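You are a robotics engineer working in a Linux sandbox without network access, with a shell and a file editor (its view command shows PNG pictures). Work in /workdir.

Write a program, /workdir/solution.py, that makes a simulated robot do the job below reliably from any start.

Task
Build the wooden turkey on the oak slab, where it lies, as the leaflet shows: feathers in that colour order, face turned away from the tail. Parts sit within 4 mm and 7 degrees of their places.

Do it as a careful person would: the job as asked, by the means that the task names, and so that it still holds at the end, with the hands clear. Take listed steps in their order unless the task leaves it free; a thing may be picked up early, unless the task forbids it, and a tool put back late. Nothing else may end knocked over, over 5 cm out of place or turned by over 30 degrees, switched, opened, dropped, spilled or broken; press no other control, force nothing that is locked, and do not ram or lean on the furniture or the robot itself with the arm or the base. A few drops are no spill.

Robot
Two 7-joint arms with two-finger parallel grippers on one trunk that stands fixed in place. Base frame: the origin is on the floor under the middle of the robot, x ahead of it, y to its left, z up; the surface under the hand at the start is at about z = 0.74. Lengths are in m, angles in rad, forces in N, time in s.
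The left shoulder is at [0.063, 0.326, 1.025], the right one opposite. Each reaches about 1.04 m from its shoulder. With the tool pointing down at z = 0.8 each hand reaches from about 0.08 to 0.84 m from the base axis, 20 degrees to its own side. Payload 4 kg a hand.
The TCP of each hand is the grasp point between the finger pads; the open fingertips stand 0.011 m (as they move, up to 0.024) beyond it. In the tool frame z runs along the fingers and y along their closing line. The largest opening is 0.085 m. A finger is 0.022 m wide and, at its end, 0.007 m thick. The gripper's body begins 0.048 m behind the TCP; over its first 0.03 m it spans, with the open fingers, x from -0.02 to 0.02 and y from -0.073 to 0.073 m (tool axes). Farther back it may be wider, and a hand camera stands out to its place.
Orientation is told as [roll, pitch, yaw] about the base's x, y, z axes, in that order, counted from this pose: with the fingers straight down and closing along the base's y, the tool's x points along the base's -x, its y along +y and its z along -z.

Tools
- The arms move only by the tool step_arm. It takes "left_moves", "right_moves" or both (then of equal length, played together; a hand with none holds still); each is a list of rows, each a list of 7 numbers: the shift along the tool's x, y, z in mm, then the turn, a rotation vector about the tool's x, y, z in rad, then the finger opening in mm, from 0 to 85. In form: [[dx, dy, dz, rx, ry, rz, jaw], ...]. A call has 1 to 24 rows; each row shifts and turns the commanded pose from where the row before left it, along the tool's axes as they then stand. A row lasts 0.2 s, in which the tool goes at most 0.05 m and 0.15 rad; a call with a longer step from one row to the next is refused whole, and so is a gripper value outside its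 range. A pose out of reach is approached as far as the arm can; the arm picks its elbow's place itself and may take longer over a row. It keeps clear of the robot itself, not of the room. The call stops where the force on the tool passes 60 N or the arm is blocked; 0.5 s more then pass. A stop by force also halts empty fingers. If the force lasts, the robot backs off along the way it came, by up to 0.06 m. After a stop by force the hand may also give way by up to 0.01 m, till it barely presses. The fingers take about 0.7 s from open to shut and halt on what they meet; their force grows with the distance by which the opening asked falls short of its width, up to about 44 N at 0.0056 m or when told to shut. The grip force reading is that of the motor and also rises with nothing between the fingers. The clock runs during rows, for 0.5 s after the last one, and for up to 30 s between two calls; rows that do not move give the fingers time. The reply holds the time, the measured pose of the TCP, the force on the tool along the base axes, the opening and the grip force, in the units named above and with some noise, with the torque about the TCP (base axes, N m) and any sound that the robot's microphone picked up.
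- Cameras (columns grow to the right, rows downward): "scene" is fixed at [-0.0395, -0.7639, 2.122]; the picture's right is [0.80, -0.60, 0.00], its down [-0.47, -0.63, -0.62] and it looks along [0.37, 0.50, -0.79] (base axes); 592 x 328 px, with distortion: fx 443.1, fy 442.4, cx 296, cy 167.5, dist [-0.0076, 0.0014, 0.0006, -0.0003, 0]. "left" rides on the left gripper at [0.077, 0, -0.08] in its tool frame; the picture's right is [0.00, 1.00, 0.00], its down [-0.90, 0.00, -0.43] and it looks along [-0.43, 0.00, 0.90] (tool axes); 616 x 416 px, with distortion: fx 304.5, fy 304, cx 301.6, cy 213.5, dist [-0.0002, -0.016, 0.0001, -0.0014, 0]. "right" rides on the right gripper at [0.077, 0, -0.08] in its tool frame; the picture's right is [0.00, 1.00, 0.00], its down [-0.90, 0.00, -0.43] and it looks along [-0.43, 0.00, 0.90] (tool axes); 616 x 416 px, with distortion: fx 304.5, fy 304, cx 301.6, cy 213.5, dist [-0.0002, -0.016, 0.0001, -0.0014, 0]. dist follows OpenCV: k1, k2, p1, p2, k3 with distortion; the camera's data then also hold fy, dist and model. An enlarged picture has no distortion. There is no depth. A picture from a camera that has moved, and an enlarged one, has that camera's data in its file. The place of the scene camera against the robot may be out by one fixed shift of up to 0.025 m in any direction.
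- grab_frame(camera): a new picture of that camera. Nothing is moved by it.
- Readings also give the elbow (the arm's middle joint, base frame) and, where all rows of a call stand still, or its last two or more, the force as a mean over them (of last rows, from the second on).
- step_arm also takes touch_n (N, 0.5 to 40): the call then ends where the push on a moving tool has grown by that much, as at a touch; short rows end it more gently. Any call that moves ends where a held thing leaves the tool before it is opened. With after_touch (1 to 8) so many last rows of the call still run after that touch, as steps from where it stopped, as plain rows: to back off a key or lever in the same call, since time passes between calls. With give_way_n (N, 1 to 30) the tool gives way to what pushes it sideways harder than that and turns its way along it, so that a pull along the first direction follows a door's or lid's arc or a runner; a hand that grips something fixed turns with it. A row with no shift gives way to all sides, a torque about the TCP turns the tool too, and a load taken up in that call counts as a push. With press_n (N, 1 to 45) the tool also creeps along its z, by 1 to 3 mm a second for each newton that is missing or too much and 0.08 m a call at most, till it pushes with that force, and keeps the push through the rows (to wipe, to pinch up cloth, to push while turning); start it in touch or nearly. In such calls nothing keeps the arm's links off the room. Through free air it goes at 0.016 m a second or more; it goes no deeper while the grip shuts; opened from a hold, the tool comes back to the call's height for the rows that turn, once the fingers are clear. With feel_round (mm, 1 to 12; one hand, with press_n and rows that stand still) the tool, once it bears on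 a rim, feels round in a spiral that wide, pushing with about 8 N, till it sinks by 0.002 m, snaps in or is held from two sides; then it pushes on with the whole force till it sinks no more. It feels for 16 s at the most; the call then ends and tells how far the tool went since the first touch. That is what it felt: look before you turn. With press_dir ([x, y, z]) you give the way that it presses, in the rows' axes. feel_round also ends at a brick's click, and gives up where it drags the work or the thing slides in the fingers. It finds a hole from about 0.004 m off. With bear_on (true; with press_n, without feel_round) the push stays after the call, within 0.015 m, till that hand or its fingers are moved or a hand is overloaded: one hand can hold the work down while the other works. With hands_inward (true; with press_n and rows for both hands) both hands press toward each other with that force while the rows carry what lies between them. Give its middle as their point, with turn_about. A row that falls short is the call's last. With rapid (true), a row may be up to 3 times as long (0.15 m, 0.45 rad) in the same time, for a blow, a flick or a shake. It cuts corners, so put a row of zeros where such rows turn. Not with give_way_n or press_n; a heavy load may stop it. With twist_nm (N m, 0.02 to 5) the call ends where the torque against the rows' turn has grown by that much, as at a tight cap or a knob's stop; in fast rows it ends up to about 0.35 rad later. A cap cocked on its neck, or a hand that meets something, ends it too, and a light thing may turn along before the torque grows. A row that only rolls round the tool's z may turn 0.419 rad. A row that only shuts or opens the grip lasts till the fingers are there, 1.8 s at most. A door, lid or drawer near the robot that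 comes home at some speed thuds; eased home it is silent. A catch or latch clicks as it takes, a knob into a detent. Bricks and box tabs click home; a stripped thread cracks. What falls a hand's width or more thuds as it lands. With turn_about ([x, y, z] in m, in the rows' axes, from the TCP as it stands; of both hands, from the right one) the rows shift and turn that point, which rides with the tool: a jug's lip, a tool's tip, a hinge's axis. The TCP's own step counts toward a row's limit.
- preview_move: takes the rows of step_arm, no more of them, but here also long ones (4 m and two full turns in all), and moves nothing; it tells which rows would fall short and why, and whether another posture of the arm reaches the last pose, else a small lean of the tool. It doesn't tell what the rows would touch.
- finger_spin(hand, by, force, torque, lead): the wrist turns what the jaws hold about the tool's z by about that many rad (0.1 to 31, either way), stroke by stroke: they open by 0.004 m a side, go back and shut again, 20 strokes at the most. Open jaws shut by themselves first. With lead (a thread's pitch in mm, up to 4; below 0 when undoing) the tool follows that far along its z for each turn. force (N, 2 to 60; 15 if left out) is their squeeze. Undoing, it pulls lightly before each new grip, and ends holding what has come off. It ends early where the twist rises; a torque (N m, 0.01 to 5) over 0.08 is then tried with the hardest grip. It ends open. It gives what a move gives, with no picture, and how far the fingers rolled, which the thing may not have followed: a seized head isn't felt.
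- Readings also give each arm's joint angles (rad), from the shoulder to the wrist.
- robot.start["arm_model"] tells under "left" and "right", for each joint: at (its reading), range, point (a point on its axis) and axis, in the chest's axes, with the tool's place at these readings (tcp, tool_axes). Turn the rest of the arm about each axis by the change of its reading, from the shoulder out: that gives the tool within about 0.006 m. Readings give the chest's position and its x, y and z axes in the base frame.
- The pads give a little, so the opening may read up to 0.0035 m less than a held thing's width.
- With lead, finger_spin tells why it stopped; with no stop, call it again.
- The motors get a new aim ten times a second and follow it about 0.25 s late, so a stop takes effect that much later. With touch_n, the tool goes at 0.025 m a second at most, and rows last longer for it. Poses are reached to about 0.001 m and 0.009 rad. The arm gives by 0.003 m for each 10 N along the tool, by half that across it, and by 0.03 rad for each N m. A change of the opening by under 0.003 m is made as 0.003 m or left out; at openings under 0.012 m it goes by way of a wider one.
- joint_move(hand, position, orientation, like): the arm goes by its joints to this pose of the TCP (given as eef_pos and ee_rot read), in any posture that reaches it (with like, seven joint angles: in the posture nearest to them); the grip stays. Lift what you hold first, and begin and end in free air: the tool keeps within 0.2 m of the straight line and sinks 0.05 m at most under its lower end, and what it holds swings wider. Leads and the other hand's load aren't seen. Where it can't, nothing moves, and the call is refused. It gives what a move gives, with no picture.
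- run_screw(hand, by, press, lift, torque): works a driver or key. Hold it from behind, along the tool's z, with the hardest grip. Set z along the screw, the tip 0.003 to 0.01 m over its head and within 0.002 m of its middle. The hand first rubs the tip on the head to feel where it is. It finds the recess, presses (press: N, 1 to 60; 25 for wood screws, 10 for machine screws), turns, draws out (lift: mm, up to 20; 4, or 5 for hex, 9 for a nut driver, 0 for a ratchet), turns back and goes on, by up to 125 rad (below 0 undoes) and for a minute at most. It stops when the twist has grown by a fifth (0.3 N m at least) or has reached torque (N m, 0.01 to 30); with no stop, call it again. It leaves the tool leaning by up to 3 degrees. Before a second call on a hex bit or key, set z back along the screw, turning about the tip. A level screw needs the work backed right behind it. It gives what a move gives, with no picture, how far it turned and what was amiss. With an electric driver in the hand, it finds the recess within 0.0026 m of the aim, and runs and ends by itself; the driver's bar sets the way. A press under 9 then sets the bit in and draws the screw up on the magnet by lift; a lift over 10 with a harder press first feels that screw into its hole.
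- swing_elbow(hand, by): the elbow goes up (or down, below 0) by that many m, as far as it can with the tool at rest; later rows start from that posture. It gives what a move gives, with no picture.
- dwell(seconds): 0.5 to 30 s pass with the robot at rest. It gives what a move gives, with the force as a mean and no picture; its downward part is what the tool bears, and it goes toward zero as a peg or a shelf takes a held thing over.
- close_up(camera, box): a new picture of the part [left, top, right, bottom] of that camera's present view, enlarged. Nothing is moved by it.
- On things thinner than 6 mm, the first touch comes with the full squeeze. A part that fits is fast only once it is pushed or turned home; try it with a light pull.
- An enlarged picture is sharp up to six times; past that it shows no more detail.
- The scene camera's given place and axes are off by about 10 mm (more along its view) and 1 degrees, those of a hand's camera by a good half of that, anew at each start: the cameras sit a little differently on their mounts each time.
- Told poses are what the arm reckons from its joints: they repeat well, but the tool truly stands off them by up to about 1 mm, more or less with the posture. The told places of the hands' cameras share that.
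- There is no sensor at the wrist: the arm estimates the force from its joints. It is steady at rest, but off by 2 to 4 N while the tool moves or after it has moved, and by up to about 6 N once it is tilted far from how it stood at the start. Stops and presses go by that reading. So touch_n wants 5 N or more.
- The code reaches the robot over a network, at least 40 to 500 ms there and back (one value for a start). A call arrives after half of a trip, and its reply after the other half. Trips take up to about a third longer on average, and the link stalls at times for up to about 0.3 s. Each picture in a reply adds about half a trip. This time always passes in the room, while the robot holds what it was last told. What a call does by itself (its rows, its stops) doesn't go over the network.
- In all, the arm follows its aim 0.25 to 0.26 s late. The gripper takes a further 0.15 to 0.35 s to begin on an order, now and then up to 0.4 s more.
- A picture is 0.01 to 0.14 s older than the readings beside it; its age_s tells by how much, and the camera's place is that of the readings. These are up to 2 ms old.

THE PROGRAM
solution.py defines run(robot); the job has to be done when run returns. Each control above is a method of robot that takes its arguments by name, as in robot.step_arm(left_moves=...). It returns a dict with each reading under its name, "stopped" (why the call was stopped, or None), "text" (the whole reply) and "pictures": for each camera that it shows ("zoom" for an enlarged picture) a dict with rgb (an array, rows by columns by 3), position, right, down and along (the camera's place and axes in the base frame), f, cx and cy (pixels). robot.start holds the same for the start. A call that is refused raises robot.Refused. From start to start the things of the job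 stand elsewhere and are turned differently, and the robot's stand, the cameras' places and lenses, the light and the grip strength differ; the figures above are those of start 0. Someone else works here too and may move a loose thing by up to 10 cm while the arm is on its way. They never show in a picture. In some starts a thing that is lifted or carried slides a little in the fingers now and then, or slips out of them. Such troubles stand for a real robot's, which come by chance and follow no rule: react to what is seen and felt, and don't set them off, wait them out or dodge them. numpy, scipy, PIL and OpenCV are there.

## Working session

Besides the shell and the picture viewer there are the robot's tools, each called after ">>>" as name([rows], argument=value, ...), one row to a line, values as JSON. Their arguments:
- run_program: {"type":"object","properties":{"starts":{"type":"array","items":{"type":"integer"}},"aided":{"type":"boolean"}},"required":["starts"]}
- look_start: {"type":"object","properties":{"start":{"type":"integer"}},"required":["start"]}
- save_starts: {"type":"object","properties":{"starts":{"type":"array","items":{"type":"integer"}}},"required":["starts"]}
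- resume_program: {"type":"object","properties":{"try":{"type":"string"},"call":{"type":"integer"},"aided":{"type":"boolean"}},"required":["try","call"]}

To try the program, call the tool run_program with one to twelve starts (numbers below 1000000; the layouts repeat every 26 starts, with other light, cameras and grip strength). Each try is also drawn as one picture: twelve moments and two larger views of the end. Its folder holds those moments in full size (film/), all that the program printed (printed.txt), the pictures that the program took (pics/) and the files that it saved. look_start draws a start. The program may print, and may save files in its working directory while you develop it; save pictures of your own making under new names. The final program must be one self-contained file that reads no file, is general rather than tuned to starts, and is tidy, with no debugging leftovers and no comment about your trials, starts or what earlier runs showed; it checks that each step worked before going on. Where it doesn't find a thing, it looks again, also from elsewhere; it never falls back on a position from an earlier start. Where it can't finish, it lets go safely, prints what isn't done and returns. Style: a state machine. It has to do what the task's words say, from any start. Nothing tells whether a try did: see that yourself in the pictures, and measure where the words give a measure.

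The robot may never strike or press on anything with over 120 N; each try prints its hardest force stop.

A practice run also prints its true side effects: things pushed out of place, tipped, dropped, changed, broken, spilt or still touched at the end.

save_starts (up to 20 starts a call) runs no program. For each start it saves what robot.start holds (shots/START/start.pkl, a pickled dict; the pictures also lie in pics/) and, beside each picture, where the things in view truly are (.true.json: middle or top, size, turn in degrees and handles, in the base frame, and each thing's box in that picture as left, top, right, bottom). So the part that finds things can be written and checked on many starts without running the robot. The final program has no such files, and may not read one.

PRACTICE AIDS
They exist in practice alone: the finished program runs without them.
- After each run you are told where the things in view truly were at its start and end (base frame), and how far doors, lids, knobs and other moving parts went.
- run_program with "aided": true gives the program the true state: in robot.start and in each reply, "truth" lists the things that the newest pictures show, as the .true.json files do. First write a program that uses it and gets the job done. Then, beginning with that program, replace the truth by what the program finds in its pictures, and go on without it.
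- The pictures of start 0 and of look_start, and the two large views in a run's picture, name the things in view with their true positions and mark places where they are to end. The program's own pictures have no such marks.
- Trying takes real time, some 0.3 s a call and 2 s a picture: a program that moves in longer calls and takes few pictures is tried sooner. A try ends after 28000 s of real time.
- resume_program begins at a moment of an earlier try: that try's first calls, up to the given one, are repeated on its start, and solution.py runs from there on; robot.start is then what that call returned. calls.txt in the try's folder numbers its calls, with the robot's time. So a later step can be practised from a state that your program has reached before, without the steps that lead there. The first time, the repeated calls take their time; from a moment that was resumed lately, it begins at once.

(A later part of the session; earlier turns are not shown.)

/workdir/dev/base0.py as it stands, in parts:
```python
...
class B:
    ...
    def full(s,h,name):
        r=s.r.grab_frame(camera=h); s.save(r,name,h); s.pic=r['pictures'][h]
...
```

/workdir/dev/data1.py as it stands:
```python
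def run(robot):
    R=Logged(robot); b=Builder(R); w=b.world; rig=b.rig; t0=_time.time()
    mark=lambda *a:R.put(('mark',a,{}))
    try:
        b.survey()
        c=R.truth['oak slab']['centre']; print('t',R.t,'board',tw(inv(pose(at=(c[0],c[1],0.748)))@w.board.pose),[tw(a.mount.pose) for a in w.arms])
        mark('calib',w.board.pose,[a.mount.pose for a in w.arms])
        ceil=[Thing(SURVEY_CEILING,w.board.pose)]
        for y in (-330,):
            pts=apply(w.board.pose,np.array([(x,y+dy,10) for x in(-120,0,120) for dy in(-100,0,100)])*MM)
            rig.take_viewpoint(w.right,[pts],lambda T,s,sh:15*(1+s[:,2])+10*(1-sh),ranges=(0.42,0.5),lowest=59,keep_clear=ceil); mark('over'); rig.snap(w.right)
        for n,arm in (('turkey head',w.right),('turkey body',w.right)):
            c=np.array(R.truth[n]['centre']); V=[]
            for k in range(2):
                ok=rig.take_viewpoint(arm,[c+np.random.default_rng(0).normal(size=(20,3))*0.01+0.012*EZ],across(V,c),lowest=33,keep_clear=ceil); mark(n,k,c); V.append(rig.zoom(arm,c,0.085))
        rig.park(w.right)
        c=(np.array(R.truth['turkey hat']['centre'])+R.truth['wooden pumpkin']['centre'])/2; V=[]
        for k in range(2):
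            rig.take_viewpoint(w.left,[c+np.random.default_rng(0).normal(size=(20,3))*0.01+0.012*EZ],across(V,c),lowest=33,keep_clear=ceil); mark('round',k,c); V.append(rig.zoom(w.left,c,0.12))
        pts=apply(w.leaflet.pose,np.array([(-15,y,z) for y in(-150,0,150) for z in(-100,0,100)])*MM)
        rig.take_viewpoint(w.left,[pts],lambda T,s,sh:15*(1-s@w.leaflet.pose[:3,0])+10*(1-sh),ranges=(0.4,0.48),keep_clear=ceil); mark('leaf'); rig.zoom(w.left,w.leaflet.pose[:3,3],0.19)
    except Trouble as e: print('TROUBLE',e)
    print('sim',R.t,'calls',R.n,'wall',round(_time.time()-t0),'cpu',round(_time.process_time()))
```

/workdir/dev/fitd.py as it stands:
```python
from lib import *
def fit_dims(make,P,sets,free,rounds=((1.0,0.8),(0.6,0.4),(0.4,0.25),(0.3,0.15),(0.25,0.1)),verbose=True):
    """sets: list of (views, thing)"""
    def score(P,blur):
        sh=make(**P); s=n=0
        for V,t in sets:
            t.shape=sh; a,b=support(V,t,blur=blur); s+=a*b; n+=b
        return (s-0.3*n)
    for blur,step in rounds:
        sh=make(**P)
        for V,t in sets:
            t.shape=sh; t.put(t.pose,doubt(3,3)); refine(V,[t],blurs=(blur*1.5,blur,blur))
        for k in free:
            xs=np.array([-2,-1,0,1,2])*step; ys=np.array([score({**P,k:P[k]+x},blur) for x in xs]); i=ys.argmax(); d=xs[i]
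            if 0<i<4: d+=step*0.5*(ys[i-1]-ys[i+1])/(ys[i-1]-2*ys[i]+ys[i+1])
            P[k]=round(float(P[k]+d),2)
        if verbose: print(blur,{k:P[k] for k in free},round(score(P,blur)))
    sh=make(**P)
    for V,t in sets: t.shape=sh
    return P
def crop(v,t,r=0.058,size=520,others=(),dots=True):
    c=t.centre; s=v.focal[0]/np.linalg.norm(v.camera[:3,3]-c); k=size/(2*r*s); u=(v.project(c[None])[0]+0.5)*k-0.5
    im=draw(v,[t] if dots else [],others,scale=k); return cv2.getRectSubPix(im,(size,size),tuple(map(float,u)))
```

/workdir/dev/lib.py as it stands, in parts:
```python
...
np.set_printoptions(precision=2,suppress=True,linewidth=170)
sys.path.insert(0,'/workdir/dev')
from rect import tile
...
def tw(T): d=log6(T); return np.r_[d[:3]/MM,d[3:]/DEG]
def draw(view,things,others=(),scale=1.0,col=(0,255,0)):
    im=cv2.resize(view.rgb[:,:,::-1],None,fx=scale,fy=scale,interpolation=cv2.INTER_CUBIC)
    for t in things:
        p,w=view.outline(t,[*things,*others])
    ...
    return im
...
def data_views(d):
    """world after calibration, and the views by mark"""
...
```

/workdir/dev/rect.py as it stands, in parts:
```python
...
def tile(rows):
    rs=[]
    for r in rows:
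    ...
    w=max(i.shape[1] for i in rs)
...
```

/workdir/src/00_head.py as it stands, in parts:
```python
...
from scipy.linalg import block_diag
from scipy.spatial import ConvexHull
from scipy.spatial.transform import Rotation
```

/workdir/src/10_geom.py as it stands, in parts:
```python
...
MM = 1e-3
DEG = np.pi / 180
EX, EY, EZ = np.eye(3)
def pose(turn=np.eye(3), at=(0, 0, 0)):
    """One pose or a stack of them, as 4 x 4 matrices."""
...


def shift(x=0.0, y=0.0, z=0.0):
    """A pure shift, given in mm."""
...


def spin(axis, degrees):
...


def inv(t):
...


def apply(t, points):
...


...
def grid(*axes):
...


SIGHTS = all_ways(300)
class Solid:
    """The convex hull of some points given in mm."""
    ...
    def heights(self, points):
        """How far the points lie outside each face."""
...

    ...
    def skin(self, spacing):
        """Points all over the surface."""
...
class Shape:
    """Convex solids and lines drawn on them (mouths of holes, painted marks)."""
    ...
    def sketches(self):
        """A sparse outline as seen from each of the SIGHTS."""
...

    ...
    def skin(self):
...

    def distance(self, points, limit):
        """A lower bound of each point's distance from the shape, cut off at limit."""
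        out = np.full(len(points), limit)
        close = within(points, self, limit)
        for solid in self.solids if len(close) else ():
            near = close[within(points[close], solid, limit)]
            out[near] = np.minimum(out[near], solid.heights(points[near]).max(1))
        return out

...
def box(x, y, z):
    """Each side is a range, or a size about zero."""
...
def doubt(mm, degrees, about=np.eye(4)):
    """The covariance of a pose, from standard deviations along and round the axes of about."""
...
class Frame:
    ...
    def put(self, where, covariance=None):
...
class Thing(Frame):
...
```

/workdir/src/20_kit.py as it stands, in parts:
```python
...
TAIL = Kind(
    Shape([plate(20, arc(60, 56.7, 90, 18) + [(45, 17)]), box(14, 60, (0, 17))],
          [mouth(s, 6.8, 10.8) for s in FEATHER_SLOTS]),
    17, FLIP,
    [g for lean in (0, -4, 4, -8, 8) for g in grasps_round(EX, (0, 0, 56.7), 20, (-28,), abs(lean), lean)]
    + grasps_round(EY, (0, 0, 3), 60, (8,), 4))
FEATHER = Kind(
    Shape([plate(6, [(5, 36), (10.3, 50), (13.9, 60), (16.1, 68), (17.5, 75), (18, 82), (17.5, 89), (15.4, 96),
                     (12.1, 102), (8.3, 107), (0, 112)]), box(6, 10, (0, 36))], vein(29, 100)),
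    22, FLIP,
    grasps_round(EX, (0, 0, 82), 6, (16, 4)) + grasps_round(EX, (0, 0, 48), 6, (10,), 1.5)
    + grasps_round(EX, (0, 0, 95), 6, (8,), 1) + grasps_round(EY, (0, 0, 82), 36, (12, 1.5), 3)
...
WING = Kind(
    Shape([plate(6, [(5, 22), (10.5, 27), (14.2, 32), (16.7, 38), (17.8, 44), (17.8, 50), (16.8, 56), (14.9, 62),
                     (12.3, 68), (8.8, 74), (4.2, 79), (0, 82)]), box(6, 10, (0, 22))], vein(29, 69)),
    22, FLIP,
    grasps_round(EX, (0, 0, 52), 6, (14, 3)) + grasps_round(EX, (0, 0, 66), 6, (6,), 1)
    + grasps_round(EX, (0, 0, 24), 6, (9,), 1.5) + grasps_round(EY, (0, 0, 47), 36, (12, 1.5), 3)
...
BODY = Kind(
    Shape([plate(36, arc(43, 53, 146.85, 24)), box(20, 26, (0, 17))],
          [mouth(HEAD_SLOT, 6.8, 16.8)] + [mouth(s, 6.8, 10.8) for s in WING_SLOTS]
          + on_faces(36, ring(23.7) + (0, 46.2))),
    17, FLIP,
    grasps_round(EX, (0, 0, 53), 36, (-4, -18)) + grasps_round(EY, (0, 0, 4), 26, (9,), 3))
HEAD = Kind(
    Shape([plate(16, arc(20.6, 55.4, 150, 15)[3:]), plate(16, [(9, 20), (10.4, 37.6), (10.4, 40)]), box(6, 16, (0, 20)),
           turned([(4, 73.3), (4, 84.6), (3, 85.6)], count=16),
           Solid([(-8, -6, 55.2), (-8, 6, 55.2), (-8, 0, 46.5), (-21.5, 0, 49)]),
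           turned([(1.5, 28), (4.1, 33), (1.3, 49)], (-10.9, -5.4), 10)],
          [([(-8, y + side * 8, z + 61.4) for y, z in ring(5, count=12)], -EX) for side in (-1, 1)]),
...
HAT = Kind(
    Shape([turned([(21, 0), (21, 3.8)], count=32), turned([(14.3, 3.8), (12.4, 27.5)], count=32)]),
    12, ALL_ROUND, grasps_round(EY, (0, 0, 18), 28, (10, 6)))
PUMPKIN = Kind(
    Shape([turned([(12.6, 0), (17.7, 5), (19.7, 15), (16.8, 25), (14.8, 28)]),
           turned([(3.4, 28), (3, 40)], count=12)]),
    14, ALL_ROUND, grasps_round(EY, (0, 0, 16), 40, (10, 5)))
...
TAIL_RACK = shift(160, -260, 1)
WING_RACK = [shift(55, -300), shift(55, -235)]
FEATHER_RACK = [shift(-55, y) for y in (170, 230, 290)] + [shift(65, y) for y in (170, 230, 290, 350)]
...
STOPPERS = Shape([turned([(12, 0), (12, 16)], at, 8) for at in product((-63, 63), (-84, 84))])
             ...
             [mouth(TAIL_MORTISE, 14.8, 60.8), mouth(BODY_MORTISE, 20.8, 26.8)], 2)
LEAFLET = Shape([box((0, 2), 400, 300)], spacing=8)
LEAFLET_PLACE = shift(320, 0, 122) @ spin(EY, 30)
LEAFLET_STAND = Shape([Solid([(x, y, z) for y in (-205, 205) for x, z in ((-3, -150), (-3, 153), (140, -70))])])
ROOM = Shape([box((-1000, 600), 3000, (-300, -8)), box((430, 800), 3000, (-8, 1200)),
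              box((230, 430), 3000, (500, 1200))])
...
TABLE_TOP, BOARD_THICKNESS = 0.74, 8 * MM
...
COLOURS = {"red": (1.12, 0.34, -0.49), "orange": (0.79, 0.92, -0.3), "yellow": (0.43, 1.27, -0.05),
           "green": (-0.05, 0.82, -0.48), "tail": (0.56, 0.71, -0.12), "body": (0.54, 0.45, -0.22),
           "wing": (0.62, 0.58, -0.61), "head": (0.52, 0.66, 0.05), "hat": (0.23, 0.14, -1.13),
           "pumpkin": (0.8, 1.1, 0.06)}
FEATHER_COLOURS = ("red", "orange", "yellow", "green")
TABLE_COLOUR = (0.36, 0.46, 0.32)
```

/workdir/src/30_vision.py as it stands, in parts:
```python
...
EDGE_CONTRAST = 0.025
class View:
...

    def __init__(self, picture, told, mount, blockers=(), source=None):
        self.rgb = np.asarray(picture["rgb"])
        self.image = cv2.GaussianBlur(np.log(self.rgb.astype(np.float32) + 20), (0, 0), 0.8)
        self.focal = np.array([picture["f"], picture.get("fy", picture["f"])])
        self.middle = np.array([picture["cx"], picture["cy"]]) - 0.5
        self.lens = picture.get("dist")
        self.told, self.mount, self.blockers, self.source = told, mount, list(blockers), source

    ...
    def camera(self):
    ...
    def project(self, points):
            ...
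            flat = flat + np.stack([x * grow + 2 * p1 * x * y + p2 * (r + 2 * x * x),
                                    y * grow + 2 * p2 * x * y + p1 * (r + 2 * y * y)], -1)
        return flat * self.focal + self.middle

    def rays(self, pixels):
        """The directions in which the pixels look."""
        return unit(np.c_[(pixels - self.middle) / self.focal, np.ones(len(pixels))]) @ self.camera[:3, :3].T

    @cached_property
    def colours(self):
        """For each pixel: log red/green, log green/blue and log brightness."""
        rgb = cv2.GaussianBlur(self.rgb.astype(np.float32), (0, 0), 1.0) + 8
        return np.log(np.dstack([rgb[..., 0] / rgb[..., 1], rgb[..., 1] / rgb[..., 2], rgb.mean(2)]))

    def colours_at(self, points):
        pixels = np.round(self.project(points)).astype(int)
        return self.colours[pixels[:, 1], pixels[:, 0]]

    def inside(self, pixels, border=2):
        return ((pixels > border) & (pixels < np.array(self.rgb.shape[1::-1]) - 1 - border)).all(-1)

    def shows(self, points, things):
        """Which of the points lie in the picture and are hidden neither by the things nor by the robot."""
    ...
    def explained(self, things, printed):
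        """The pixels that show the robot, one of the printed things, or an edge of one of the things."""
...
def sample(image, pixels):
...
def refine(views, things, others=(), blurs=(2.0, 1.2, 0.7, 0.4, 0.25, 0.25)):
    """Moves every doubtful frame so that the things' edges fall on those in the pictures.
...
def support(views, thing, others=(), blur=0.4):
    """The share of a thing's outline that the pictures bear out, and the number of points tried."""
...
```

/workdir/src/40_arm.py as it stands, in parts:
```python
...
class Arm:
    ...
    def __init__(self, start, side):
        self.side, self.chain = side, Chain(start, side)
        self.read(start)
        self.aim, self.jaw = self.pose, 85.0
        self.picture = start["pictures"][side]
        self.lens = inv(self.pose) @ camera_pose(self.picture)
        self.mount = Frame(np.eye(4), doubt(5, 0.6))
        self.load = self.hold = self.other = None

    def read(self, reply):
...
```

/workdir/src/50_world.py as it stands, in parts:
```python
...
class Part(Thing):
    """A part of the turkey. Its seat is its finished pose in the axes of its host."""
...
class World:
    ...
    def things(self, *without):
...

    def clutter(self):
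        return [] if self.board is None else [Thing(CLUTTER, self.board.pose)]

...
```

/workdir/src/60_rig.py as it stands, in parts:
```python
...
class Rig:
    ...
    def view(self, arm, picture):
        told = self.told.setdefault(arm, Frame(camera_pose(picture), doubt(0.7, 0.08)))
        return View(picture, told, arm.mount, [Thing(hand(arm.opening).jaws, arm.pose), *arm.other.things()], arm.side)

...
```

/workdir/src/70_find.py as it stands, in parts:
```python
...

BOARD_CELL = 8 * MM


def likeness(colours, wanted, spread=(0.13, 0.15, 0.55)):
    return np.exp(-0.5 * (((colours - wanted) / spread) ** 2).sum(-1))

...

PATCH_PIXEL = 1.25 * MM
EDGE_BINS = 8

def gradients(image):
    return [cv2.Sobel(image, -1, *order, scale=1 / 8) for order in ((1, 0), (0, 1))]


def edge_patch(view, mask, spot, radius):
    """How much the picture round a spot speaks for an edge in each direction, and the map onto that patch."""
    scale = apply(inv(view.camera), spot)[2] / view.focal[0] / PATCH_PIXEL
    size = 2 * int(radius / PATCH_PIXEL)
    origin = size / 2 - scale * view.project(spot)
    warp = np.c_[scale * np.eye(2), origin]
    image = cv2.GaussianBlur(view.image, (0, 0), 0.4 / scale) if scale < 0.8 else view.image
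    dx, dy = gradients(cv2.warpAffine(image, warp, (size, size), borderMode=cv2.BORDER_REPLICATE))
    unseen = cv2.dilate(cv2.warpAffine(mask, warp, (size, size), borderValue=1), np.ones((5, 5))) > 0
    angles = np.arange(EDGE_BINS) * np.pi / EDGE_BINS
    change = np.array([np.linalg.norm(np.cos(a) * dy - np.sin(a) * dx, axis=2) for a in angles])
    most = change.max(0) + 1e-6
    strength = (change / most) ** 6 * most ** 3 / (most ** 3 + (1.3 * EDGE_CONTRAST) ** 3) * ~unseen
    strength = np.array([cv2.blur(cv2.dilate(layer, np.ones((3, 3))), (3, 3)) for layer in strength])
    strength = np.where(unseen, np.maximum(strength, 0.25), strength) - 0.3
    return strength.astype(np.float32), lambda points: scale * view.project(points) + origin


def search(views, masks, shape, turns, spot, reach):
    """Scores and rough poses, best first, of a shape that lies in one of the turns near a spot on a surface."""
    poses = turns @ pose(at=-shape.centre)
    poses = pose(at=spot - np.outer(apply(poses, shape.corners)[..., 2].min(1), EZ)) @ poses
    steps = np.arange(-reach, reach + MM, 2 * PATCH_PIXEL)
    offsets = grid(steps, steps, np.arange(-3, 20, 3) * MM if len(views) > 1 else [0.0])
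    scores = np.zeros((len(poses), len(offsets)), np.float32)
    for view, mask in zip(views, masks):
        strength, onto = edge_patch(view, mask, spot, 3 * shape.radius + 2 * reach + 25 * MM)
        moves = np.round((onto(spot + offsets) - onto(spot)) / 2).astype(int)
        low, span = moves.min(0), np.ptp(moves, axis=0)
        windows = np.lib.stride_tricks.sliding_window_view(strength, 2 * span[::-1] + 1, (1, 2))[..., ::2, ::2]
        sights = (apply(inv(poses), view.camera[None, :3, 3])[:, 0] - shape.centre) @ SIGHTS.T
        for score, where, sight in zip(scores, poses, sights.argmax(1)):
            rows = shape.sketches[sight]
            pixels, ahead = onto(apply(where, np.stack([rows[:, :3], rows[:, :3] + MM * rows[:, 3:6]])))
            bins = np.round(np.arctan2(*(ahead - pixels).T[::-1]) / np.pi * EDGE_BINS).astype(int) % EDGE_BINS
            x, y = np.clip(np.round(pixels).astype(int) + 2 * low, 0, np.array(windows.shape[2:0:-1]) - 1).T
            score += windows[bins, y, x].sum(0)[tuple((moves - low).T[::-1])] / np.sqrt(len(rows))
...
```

View /workdir/v/a.png

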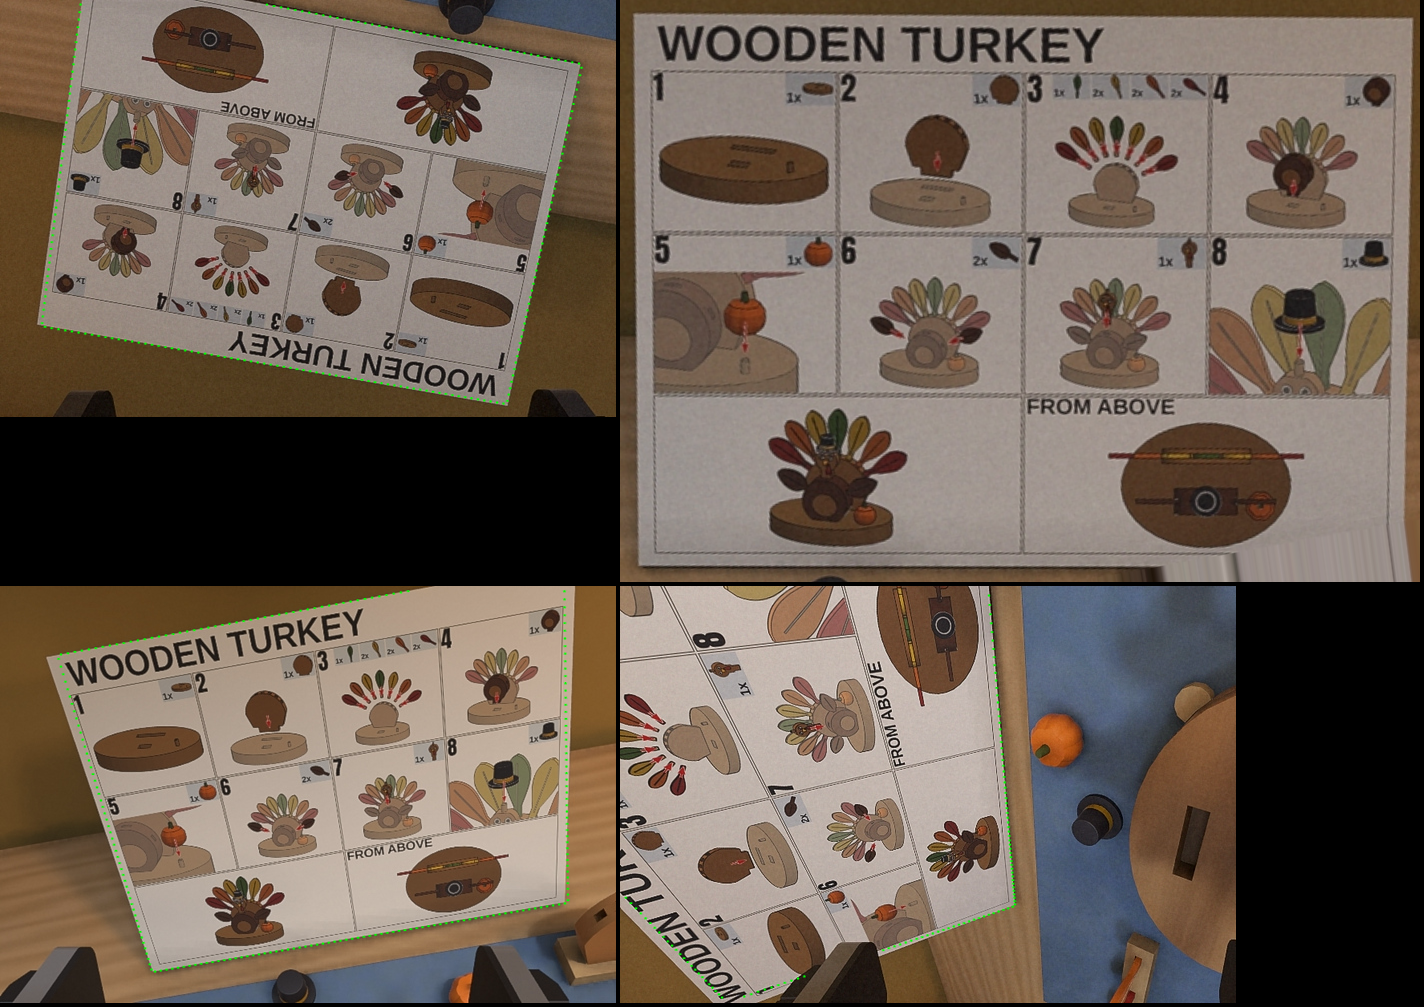

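```bash
cd /workdir && cat > dev/ed.py <<'E'
def sub(f,a,b,n=1):
    f='/workdir/src/'+f; s=open(f).read(); assert s.count(a)>=1,(f,a); open(f,'w').write(s.replace(a,b) if n==0 else s.replace(a,b,n))
def cut(f,a,b,new):
    """replace from the start of a up to (not including) b"""
    f='/workdir/src/'+f; s=open(f).read(); i=s.index(a); j=len(s) if b is None else s.index(b,i); open(f,'w').write(s[:i]+new+s[j:])
E
PYTHONPATH=dev python3 - <<'E'
from ed import *
sub('00_head.py','from scipy.spatial import ConvexHull','from scipy.optimize import linear_sum_assignment\nfrom scipy.spatial import ConvexHull')
sub('10_geom.py','''    def distance(self, points, limit):
        """A lower''','''    @cached_property
    def core(self):
        """Points well inside the shape's outline from any side."""
        return np.vstack([s.centre + 0.6 * (s.skin(5 * MM) - s.centre) for s in self.solids])

    def distance(self, points, limit):
        """A lower''')
cut('20_kit.py','LEAFLET = Shape','ROOM = Shape','''LEAFLET = Shape([box((0, 0.5), 427, 304)],
                [([(0, -203, z), (0, 203, z)], -EX) for z in (120, 31.5, -56.5, -144)]
                + [([(0, y, 120), (0, y, -56.5 if abs(y) == 101.5 else -144)], -EX)
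                   for y in (-203, -101.5, 0, 101.5, 203)], 6)
PRINTED_FEATHERS = np.array([(0, -79.4, 70.4), (0, -72.3, 79.7), (0, -62.9, 86.3), (0, -51.9, 89.6), (0, -41.5, 88.5),
                             (0, -32.7, 84.7), (0, -24.4, 76.4)]) * MM
LEAFLET_PLACE = shift(310, -10, 124) @ spin(EY, 30)
LEAFLET_STAND = Shape([Solid([(x, y, z) for y in (-216, 216) for x, z in ((-3, -153), (-3, 155), (140, -70))])])
''')
sub('20_kit.py','FEATHER_COLOURS = ("red", "orange", "yellow", "green")','FEATHER_COLOURS = ("red", "red", "orange", "orange", "yellow", "yellow", "green")')
sub('30_vision.py','blockers=(), source=None):','blockers=(), blue=0.0):')
sub('30_vision.py','self.blockers, self.source = told, mount, list(blockers), source','self.blockers, self.blue = told, mount, list(blockers), blue')
sub('30_vision.py','log green/blue and log brightness."""','log green/blue and log brightness, less those of the blue board."""')
sub('30_vision.py','rgb.mean(2)]))','rgb.mean(2)])) - np.float32(self.blue)')
sub('40_arm.py','        self.load = self.hold','        self.blue = np.zeros(3)\n        self.load = self.hold')
sub('60_rig.py','*arm.other.things()], arm.side)','*arm.other.things()], arm.blue)')
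cut('70_find.py','PATCH_PIXEL',None,'''
def gradients(image):
    return [cv2.Sobel(image, -1, *order, scale=1 / 8) for order in ((1, 0), (0, 1))]


def hue(colour):
    """The angle of a colour round the white of paper."""
    return np.arctan2(colour[..., 1] - PAPER_COLOUR[1], colour[..., 0] - PAPER_COLOUR[0])


def name_feathers(colours):
    """Shares the feathers' colour names out among seven measured colours."""
    named = hue(np.array([COLOURS[name] for name in FEATHER_COLOURS]))
    return [FEATHER_COLOURS[i] for i in linear_sum_assignment((hue(np.array(colours))[:, None] - named) ** 2)[1]]


def fits_colour(views, part, others):
    """False if the pictures show another colour than the part's where it is thought to be."""
    tints = [view.tint(apply(part.pose, part.shape.core), others) for view in views]
    tints = [tint for tint in tints if tint is not None]
    if not tints:
        return True
    tint = np.mean(tints, axis=0)
    if part.kind is FEATHER:
        if part.colour != min(FEATHER_COLOURS, key=lambda name: abs(hue(np.array(COLOURS[name])) - hue(tint))):
            return False
    return likeness(tint, COLOURS[part.colour], PART_SPREAD) > 0.01


class Evidence:
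    """What a picture shows that the known things do not account for."""

    def __init__(self, view, world):
        self.view, self.world = view, world
        self.mask = view.explained(world.seen(), [Thing(LEAFLET_STAND, world.leaflet.pose)])

    def spots(self):
        """Places on the table, the board or the slab with unexplained edges over them."""
        change = np.linalg.norm(np.dstack(gradients(self.view.image)), axis=2)
        edges = (change > 2.4 * EDGE_CONTRAST) & (cv2.dilate(self.mask, np.ones((5, 5))) == 0)
        xs, ys = np.arange(-300, 420, 4), np.arange(-660, 660, 4)
        cells = self.world.ground(apply(self.world.board.pose, grid(xs, ys, [0]) * MM))
        pixels = self.view.project(cells + 12 * MM * EZ).reshape(len(xs), len(ys), 2)
        density = sample(cv2.blur(edges.astype(np.float32), (5, 5)), pixels) * self.view.inside(pixels)
        density = cv2.GaussianBlur(density, (0, 0), 4)
        return cells[((density == cv2.dilate(density, np.ones((9, 9)))) & (density > 0.025)).ravel()]

    def layers(self, spot, radius, colour):
        """For a patch round a spot: how much it speaks for an edge in each direction, and for a colour.

        Also gives the map from points onto the patch.
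        """
        view = self.view
        scale = apply(inv(view.camera), spot)[2] / view.focal[0] / PATCH_PIXEL
        size = 2 * int(radius / PATCH_PIXEL)
        origin = size / 2 - scale * view.project(spot)

        def cut(image, **border):
            return cv2.warpAffine(image, np.c_[scale * np.eye(2), origin], (size, size), **border)

        image = cv2.GaussianBlur(view.image, (0, 0), 0.4 / scale) if scale < 0.8 else view.image
        dx, dy = gradients(cut(image, borderMode=cv2.BORDER_REPLICATE))
        unseen = cv2.dilate(cut(self.mask, borderValue=1), np.ones((3, 3))) > 0
        angles = np.arange(EDGE_BINS) * np.pi / EDGE_BINS
        change = np.array([np.linalg.norm(np.cos(a) * dy - np.sin(a) * dx, axis=2) for a in angles])
        most = change.max(0) + 1e-6
        edges = (change / most) ** 6 * most ** 3 / (most ** 3 + (1.6 * EDGE_CONTRAST) ** 3) * ~unseen
        edges = [cv2.blur(cv2.dilate(layer, np.ones((3, 3))), (3, 3)) for layer in edges]
        edges = [np.maximum(layer, 0.3 * unseen) - 0.15 - 0.6 * cv2.blur(layer, (17, 17)) for layer in edges]
        tinted = 0.3 * (likeness(cut(view.colours), COLOURS[colour], PART_SPREAD) - 0.4)
        return np.array([*edges, tinted], np.float32), lambda points: scale * view.project(points) + origin


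def search(evidence, part, turns, spot, heights, reach=28 * MM):
    """Scores and rough poses, best first, of a part that lies near a spot in one of the turns."""
    shape = part.shape
    poses = turns @ pose(at=-shape.centre)
    poses = pose(at=spot - np.outer(apply(poses, shape.corners)[..., 2].min(1), EZ)) @ poses
    steps = np.arange(-reach, reach + MM, 2 * PATCH_PIXEL)
    offsets = grid(steps, steps, np.array(heights) * MM)
    pictures = []
    for item in evidence:
        layers, onto = item.layers(spot, 3 * shape.radius + 2 * reach + 25 * MM, part.colour)
        moves = np.round((onto(spot + offsets) - onto(spot)) / 2).astype(int)
        windows = np.lib.stride_tricks.sliding_window_view(layers, 2 * np.ptp(moves, axis=0)[::-1] + 1, (1, 2))
        sights = (apply(inv(poses), item.view.camera[None, :3, 3])[:, 0] - shape.centre) @ SIGHTS.T
        pictures.append((windows[..., ::2, ::2], onto, moves.min(0), (moves - moves.min(0)).T, sights.argmax(1)))
    scores = np.zeros(len(poses))
    for i, where in enumerate(poses):
        total = 0
        for windows, onto, low, (column, row), sights in pictures:
            rows = shape.sketches[sights[i]]
            rim, ahead, inner = onto(apply(where, np.stack([rows[:, :3], rows[:, :3] + MM * rows[:, 3:6],
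                                                            0.4 * shape.centre + 0.6 * rows[:, :3]])))
            bins = np.round(np.arctan2(*(ahead - rim).T[::-1]) / np.pi * EDGE_BINS).astype(int) % EDGE_BINS
            x, y = np.clip(np.round(np.r_[rim, inner]).astype(int) + 2 * low, 0, np.array(windows.shape[2:0:-1]) - 1).T
            sums = windows[np.r_[bins, np.full(len(bins), EDGE_BINS)], y, x].sum(0)
            total = total + sums[row, column] / np.sqrt(len(rows))
        scores[i] = total.max() / len(pictures)
        where[:3, 3] += offsets[total.argmax()]
    order = np.argsort(-scores)
    return scores[order], poses[order]


def best_fit(views, shape, guesses, others, spread):
    """Fits a shape from each of the guesses. Gives the best fit's pose and the share of it that is borne out."""
    best = (-np.inf, guesses[0], 0.0)
    for guess in guesses:
        for view in views:
            view.told.pose = view.told.guess
        thing = Thing(shape, guess, spread)
        refine(views, [thing], others, (3, 2.2, 1.5, 1, 0.6))
        share, count = support(views, thing, others, 0.6)
        merit = (share - 0.45) * np.sqrt(count)
        if merit > best[0] and count > 40:
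            best = (merit, thing.pose, share)
    return best[1:]


def identify(views, world, part, spot):
    """The pose of a part that lies near a spot, and how well the pictures bear it out."""
    evidence, others = [Evidence(view, world) for view in views], world.seen()
    spread = doubt(4, 10, pose(at=part.shape.centre))
    guesses = search(evidence, part, part.kind.resting, spot, range(-9, 20, 3))[1][:5]
    where, share = best_fit(views, part.shape, guesses, others, spread)
    if share < 0.8:
        guesses = search(evidence, part, part.kind.leaning, spot, range(-40, 25, 4))[1][:12]
        where, share = best_fit(views, part.shape, [where, *guesses], others, spread)
    return where, share
''')
sub('70_find.py','BOARD_CELL = 8 * MM\n','BOARD_CELL = 8 * MM\nPATCH_PIXEL = 1.25 * MM\nEDGE_BINS = 8\nPART_SPREAD = (0.17, 0.2, 0.5)\n')
sub('20_kit.py','TABLE_COLOUR = (0.36, 0.46, 0.32)','TABLE_COLOUR, PAPER_COLOUR = (0.36, 0.46, 0.32), (0.22, 0.27, 0.3)')
sub('50_world.py','''    def clutter(self):''','''    def seen(self, *without):
        """The things whose edges show in pictures."""
        return [t for t in [self.board, self.slab, Thing(STOPPERS, self.board.pose)]
                + [p for p in self.parts if p.known] if t not in without]

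    def ground(self, points):
        """The points of the table, the board or the slab that lie under the given ones."""
        out = points.copy()
        out[:, 2] = self.board.pose[2, 3] - BOARD_THICKNESS
        for thing in (self.board, self.slab):
            top = thing.shape.solids[0]
            over = top.heights(apply(inv(thing.pose), points) * (1, 1, 0) + top.centre * EZ).max(1) < 0
            out[over, 2] = thing.pose[2, 3] + top.high[2]
        return out

    def clutter(self):''')
E
cat > /tmp/f3.py <<'E'
import sys; sys.path.insert(0,'/workdir/dev')
from fitd import *
ims=[]
for d in ('008_start14','008_start0','008_start8'):
    w,V,T=data_views(d); B=w.board.pose
    for vs in V.values():
        for v in vs: v.blue=np.array([-0.13,-0.17,4.7]); v.told.put(v.told.pose,doubt(1,0.12))
    for k,r in [(TAIL,TAIL_RACK)]+[(WING,r) for r in WING_RACK]+[(FEATHER,r) for r in FEATHER_RACK]:
        p=Part('x',k,'tail',w.slab,np.eye(4)); p.known=True; p.pose=B@r; w.parts.append(p)
    L=w.leaflet; L.put(L.pose,doubt((20,25,5),(1,2,3),spin(EY,-30))); v=V['leaf'][0]; refine([v],[L],blurs=(18,13,9,6,4,2.5,1.5,1)); print('leaf',tw(inv(B)@L.pose),support([v],L,blur=1))
    cs=np.array([v.tint(apply(L.pose,p+grid([0],*[np.arange(-2,2.1,1)]*2)*MM),()) for p in PRINTED_FEATHERS]); print(hue(cs)/DEG,name_feathers(cs),v.tint(apply(L.pose,grid([0],np.arange(-200,200,20),[-100,-120])*MM),()))
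    v=V['over'][0]; e=Evidence(v,w); S=e.spots(); im=draw(v,[],scale=1.0); im[e.mask>0]//=2
    for u in v.project(S): cv2.circle(im,tuple((u).astype(int)),4,(0,255,0),1)
    ims.append([im,draw(V['leaf'][0],[L])])
    for k,n in((HEAD,'turkey head'),(BODY,'turkey body'),(HAT,'turkey hat'),(PUMPKIN,'wooden pumpkin')):
        p=Part(n,k,n.split()[1],w.slab,np.eye(4))
        t0=time.time(); R=[search([e],p,k.resting,s,[0]) for s in S]; R=sorted([(a[0],i,b[0]) for i,(a,b) in enumerate(R)],reverse=True)
        print(d,n,len(S),round(time.time()-t0,1),[(round(float(a),2),int(np.linalg.norm(apply(b,k.shape.centre)-T[n]['centre'])/MM)) for a,i,b in R[:4]],end=' ')
        vs=V.get(n,V['round']); t0=time.time(); p.pose,sh=identify(vs,w,p,w.ground(np.array([T[n]['centre']])+(0.008,-0.01,0))[0])
        print('| id',round(sh,2),(p.centre-T[n]['centre'])/MM,p.pose[2,:3],round(time.time()-t0,1),*[v.tint(apply(p.pose,k.shape.core),()) for v in vs],fits_colour(vs,p,()))
tile([[i[0] for i in ims[:2]],[i[1] for i in ims[1:]]])
E
python3 /tmp/f3.py
```

```text
leaf [303.3   -1.27 124.33   0.18  29.89   0.36] (0.814240900875389, 657)
[ -4.47  25.12  69.74 121.4   69.12  24.91  -7.58] ['red', 'orange', 'yellow', 'green', 'yellow', 'orange', 'red'] [0.2  0.22 0.34]
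008_start14 turkey head 20 2.8 [(3.06, 2), (2.79, 314), (2.61, 280), (1.98, 290)] | id 0.86 [-0.47  0.39 -1.45] [-1.   -0.01  0.  ] 0.5 [0.45 0.45 0.24] [ 0.54  0.68 -0.01] True
008_start14 turkey body 20 2.3 [(3.03, 1), (3.02, 9), (2.52, 266), (1.98, 203)] | id 0.93 [-0.63  0.33 -1.41] [ 0. -0.  1.] 0.6 [ 0.69  0.69 -0.93] [ 0.66  0.58 -0.73] True
008_start14 turkey hat 20 1.0 [(2.32, 20), (2.19, 183), (1.15, 454), (1.13, 566)] | id 0.91 [-0.44 -0.63 -0.11] [-0.01  0.    1.  ] 0.4 [ 0.2   0.14 -1.07] [ 0.22  0.13 -1.35] True
008_start14 wooden pumpkin 20 1.5 [(3.53, 2), (1.33, 164), (1.27, 365), (1.19, 673)] | id 0.81 [-0.96 -0.79 -0.22] [-0. -0.  1.] 0.3 [ 0.74  0.85 -0.16] [ 0.81  1.19 -0.29] True
leaf [307.65 -20.83 123.85   0.14  30.15   0.42] (0.8048175937591128, 680)
[  0.64  30.54  67.49 109.7   68.79  31.65   0.29] ['red', 'orange', 'yellow', 'green', 'yellow', 'orange', 'red'] [0.21 0.24 0.5 ]
008_start0 turkey head 20 3.3 [(5.45, 1), (5.44, 4), (2.68, 159), (2.54, 150)] | id 0.92 [ 0.66 -0.56 -1.46] [ 0.82 -0.54  0.2 ] 0.6 [0.58 0.67 0.02] [ 0.51  0.64 -0.2 ] True
008_start0 turkey body 20 2.6 [(2.34, 320), (2.09, 302), (2.09, 16), (1.9, 355)] | id 0.85 [-0.14 -1.22 -1.78] [ 0.97  0.25 -0.04] 3.7 [ 0.6   0.58 -0.26] [ 0.54  0.48 -0.02] True
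008_start0 turkey hat 20 1.1 [(3.31, 2), (2.21, 167), (1.74, 247), (1.3, 359)] | id 0.92 [ 1.23  0.56 -0.92] [ 0. -0.  1.] 0.4 [ 0.23  0.15 -1.14] [ 0.2   0.13 -0.85] True
008_start0 wooden pumpkin 20 1.5 [(3.73, 2), (1.81, 152), (1.47, 85), (1.21, 648)] | id 0.81 [0.91 0.6  0.4 ] [-0.01 -0.01  1.  ] 0.4 [ 0.76  1.02 -0.13] [0.76 0.95 0.09] True
leaf [305.   -11.57 125.56   0.39  29.76  -1.15] (0.7876619851169282, 424)
[ -4.54  29.11  70.67 125.06  71.62  27.31  -5.56] ['red', 'orange', 'yellow', 'green', 'yellow', 'orange', 'red'] [0.2  0.21 0.4 ]
008_start8 turkey head 21 3.4 [(4.69, 2), (4.6, 2), (2.57, 157), (2.25, 136)] | id 0.92 [-0.88 -0.33 -0.3 ] [ 0.82 -0.53  0.2 ] 0.6 [0.56 0.74 0.19] [0.41 0.48 0.6 ] True
008_start8 turkey body 21 2.3 [(5.32, 3), (3.17, 12), (2.77, 153), (2.07, 236)] | id 0.9 [-1.74 -0.07 -1.95] [ 0. -0.  1.] 0.7 [ 0.58  0.52 -0.66] [ 0.68  0.77 -0.35] True
008_start8 turkey hat 21 1.3 [(3.45, 2), (2.24, 76), (1.91, 419), (1.75, 228)] | id 0.91 [-0.44 -0.95  0.88] [ 0.01 -0.01  1.  ] 0.4 [ 0.19  0.13 -0.49] [ 0.25  0.12 -1.08] True
008_start8 wooden pumpkin 21 1.8 [(3.88, 1), (2.2, 66), (1.36, 183), (1.33, 188)] | id 0.77 [-0.53 -1.28  0.63] [-0.  0.  1.] 1.9 [ 0.72  0.9  -0.14] [ 0.79  1.14 -0.04] True
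```

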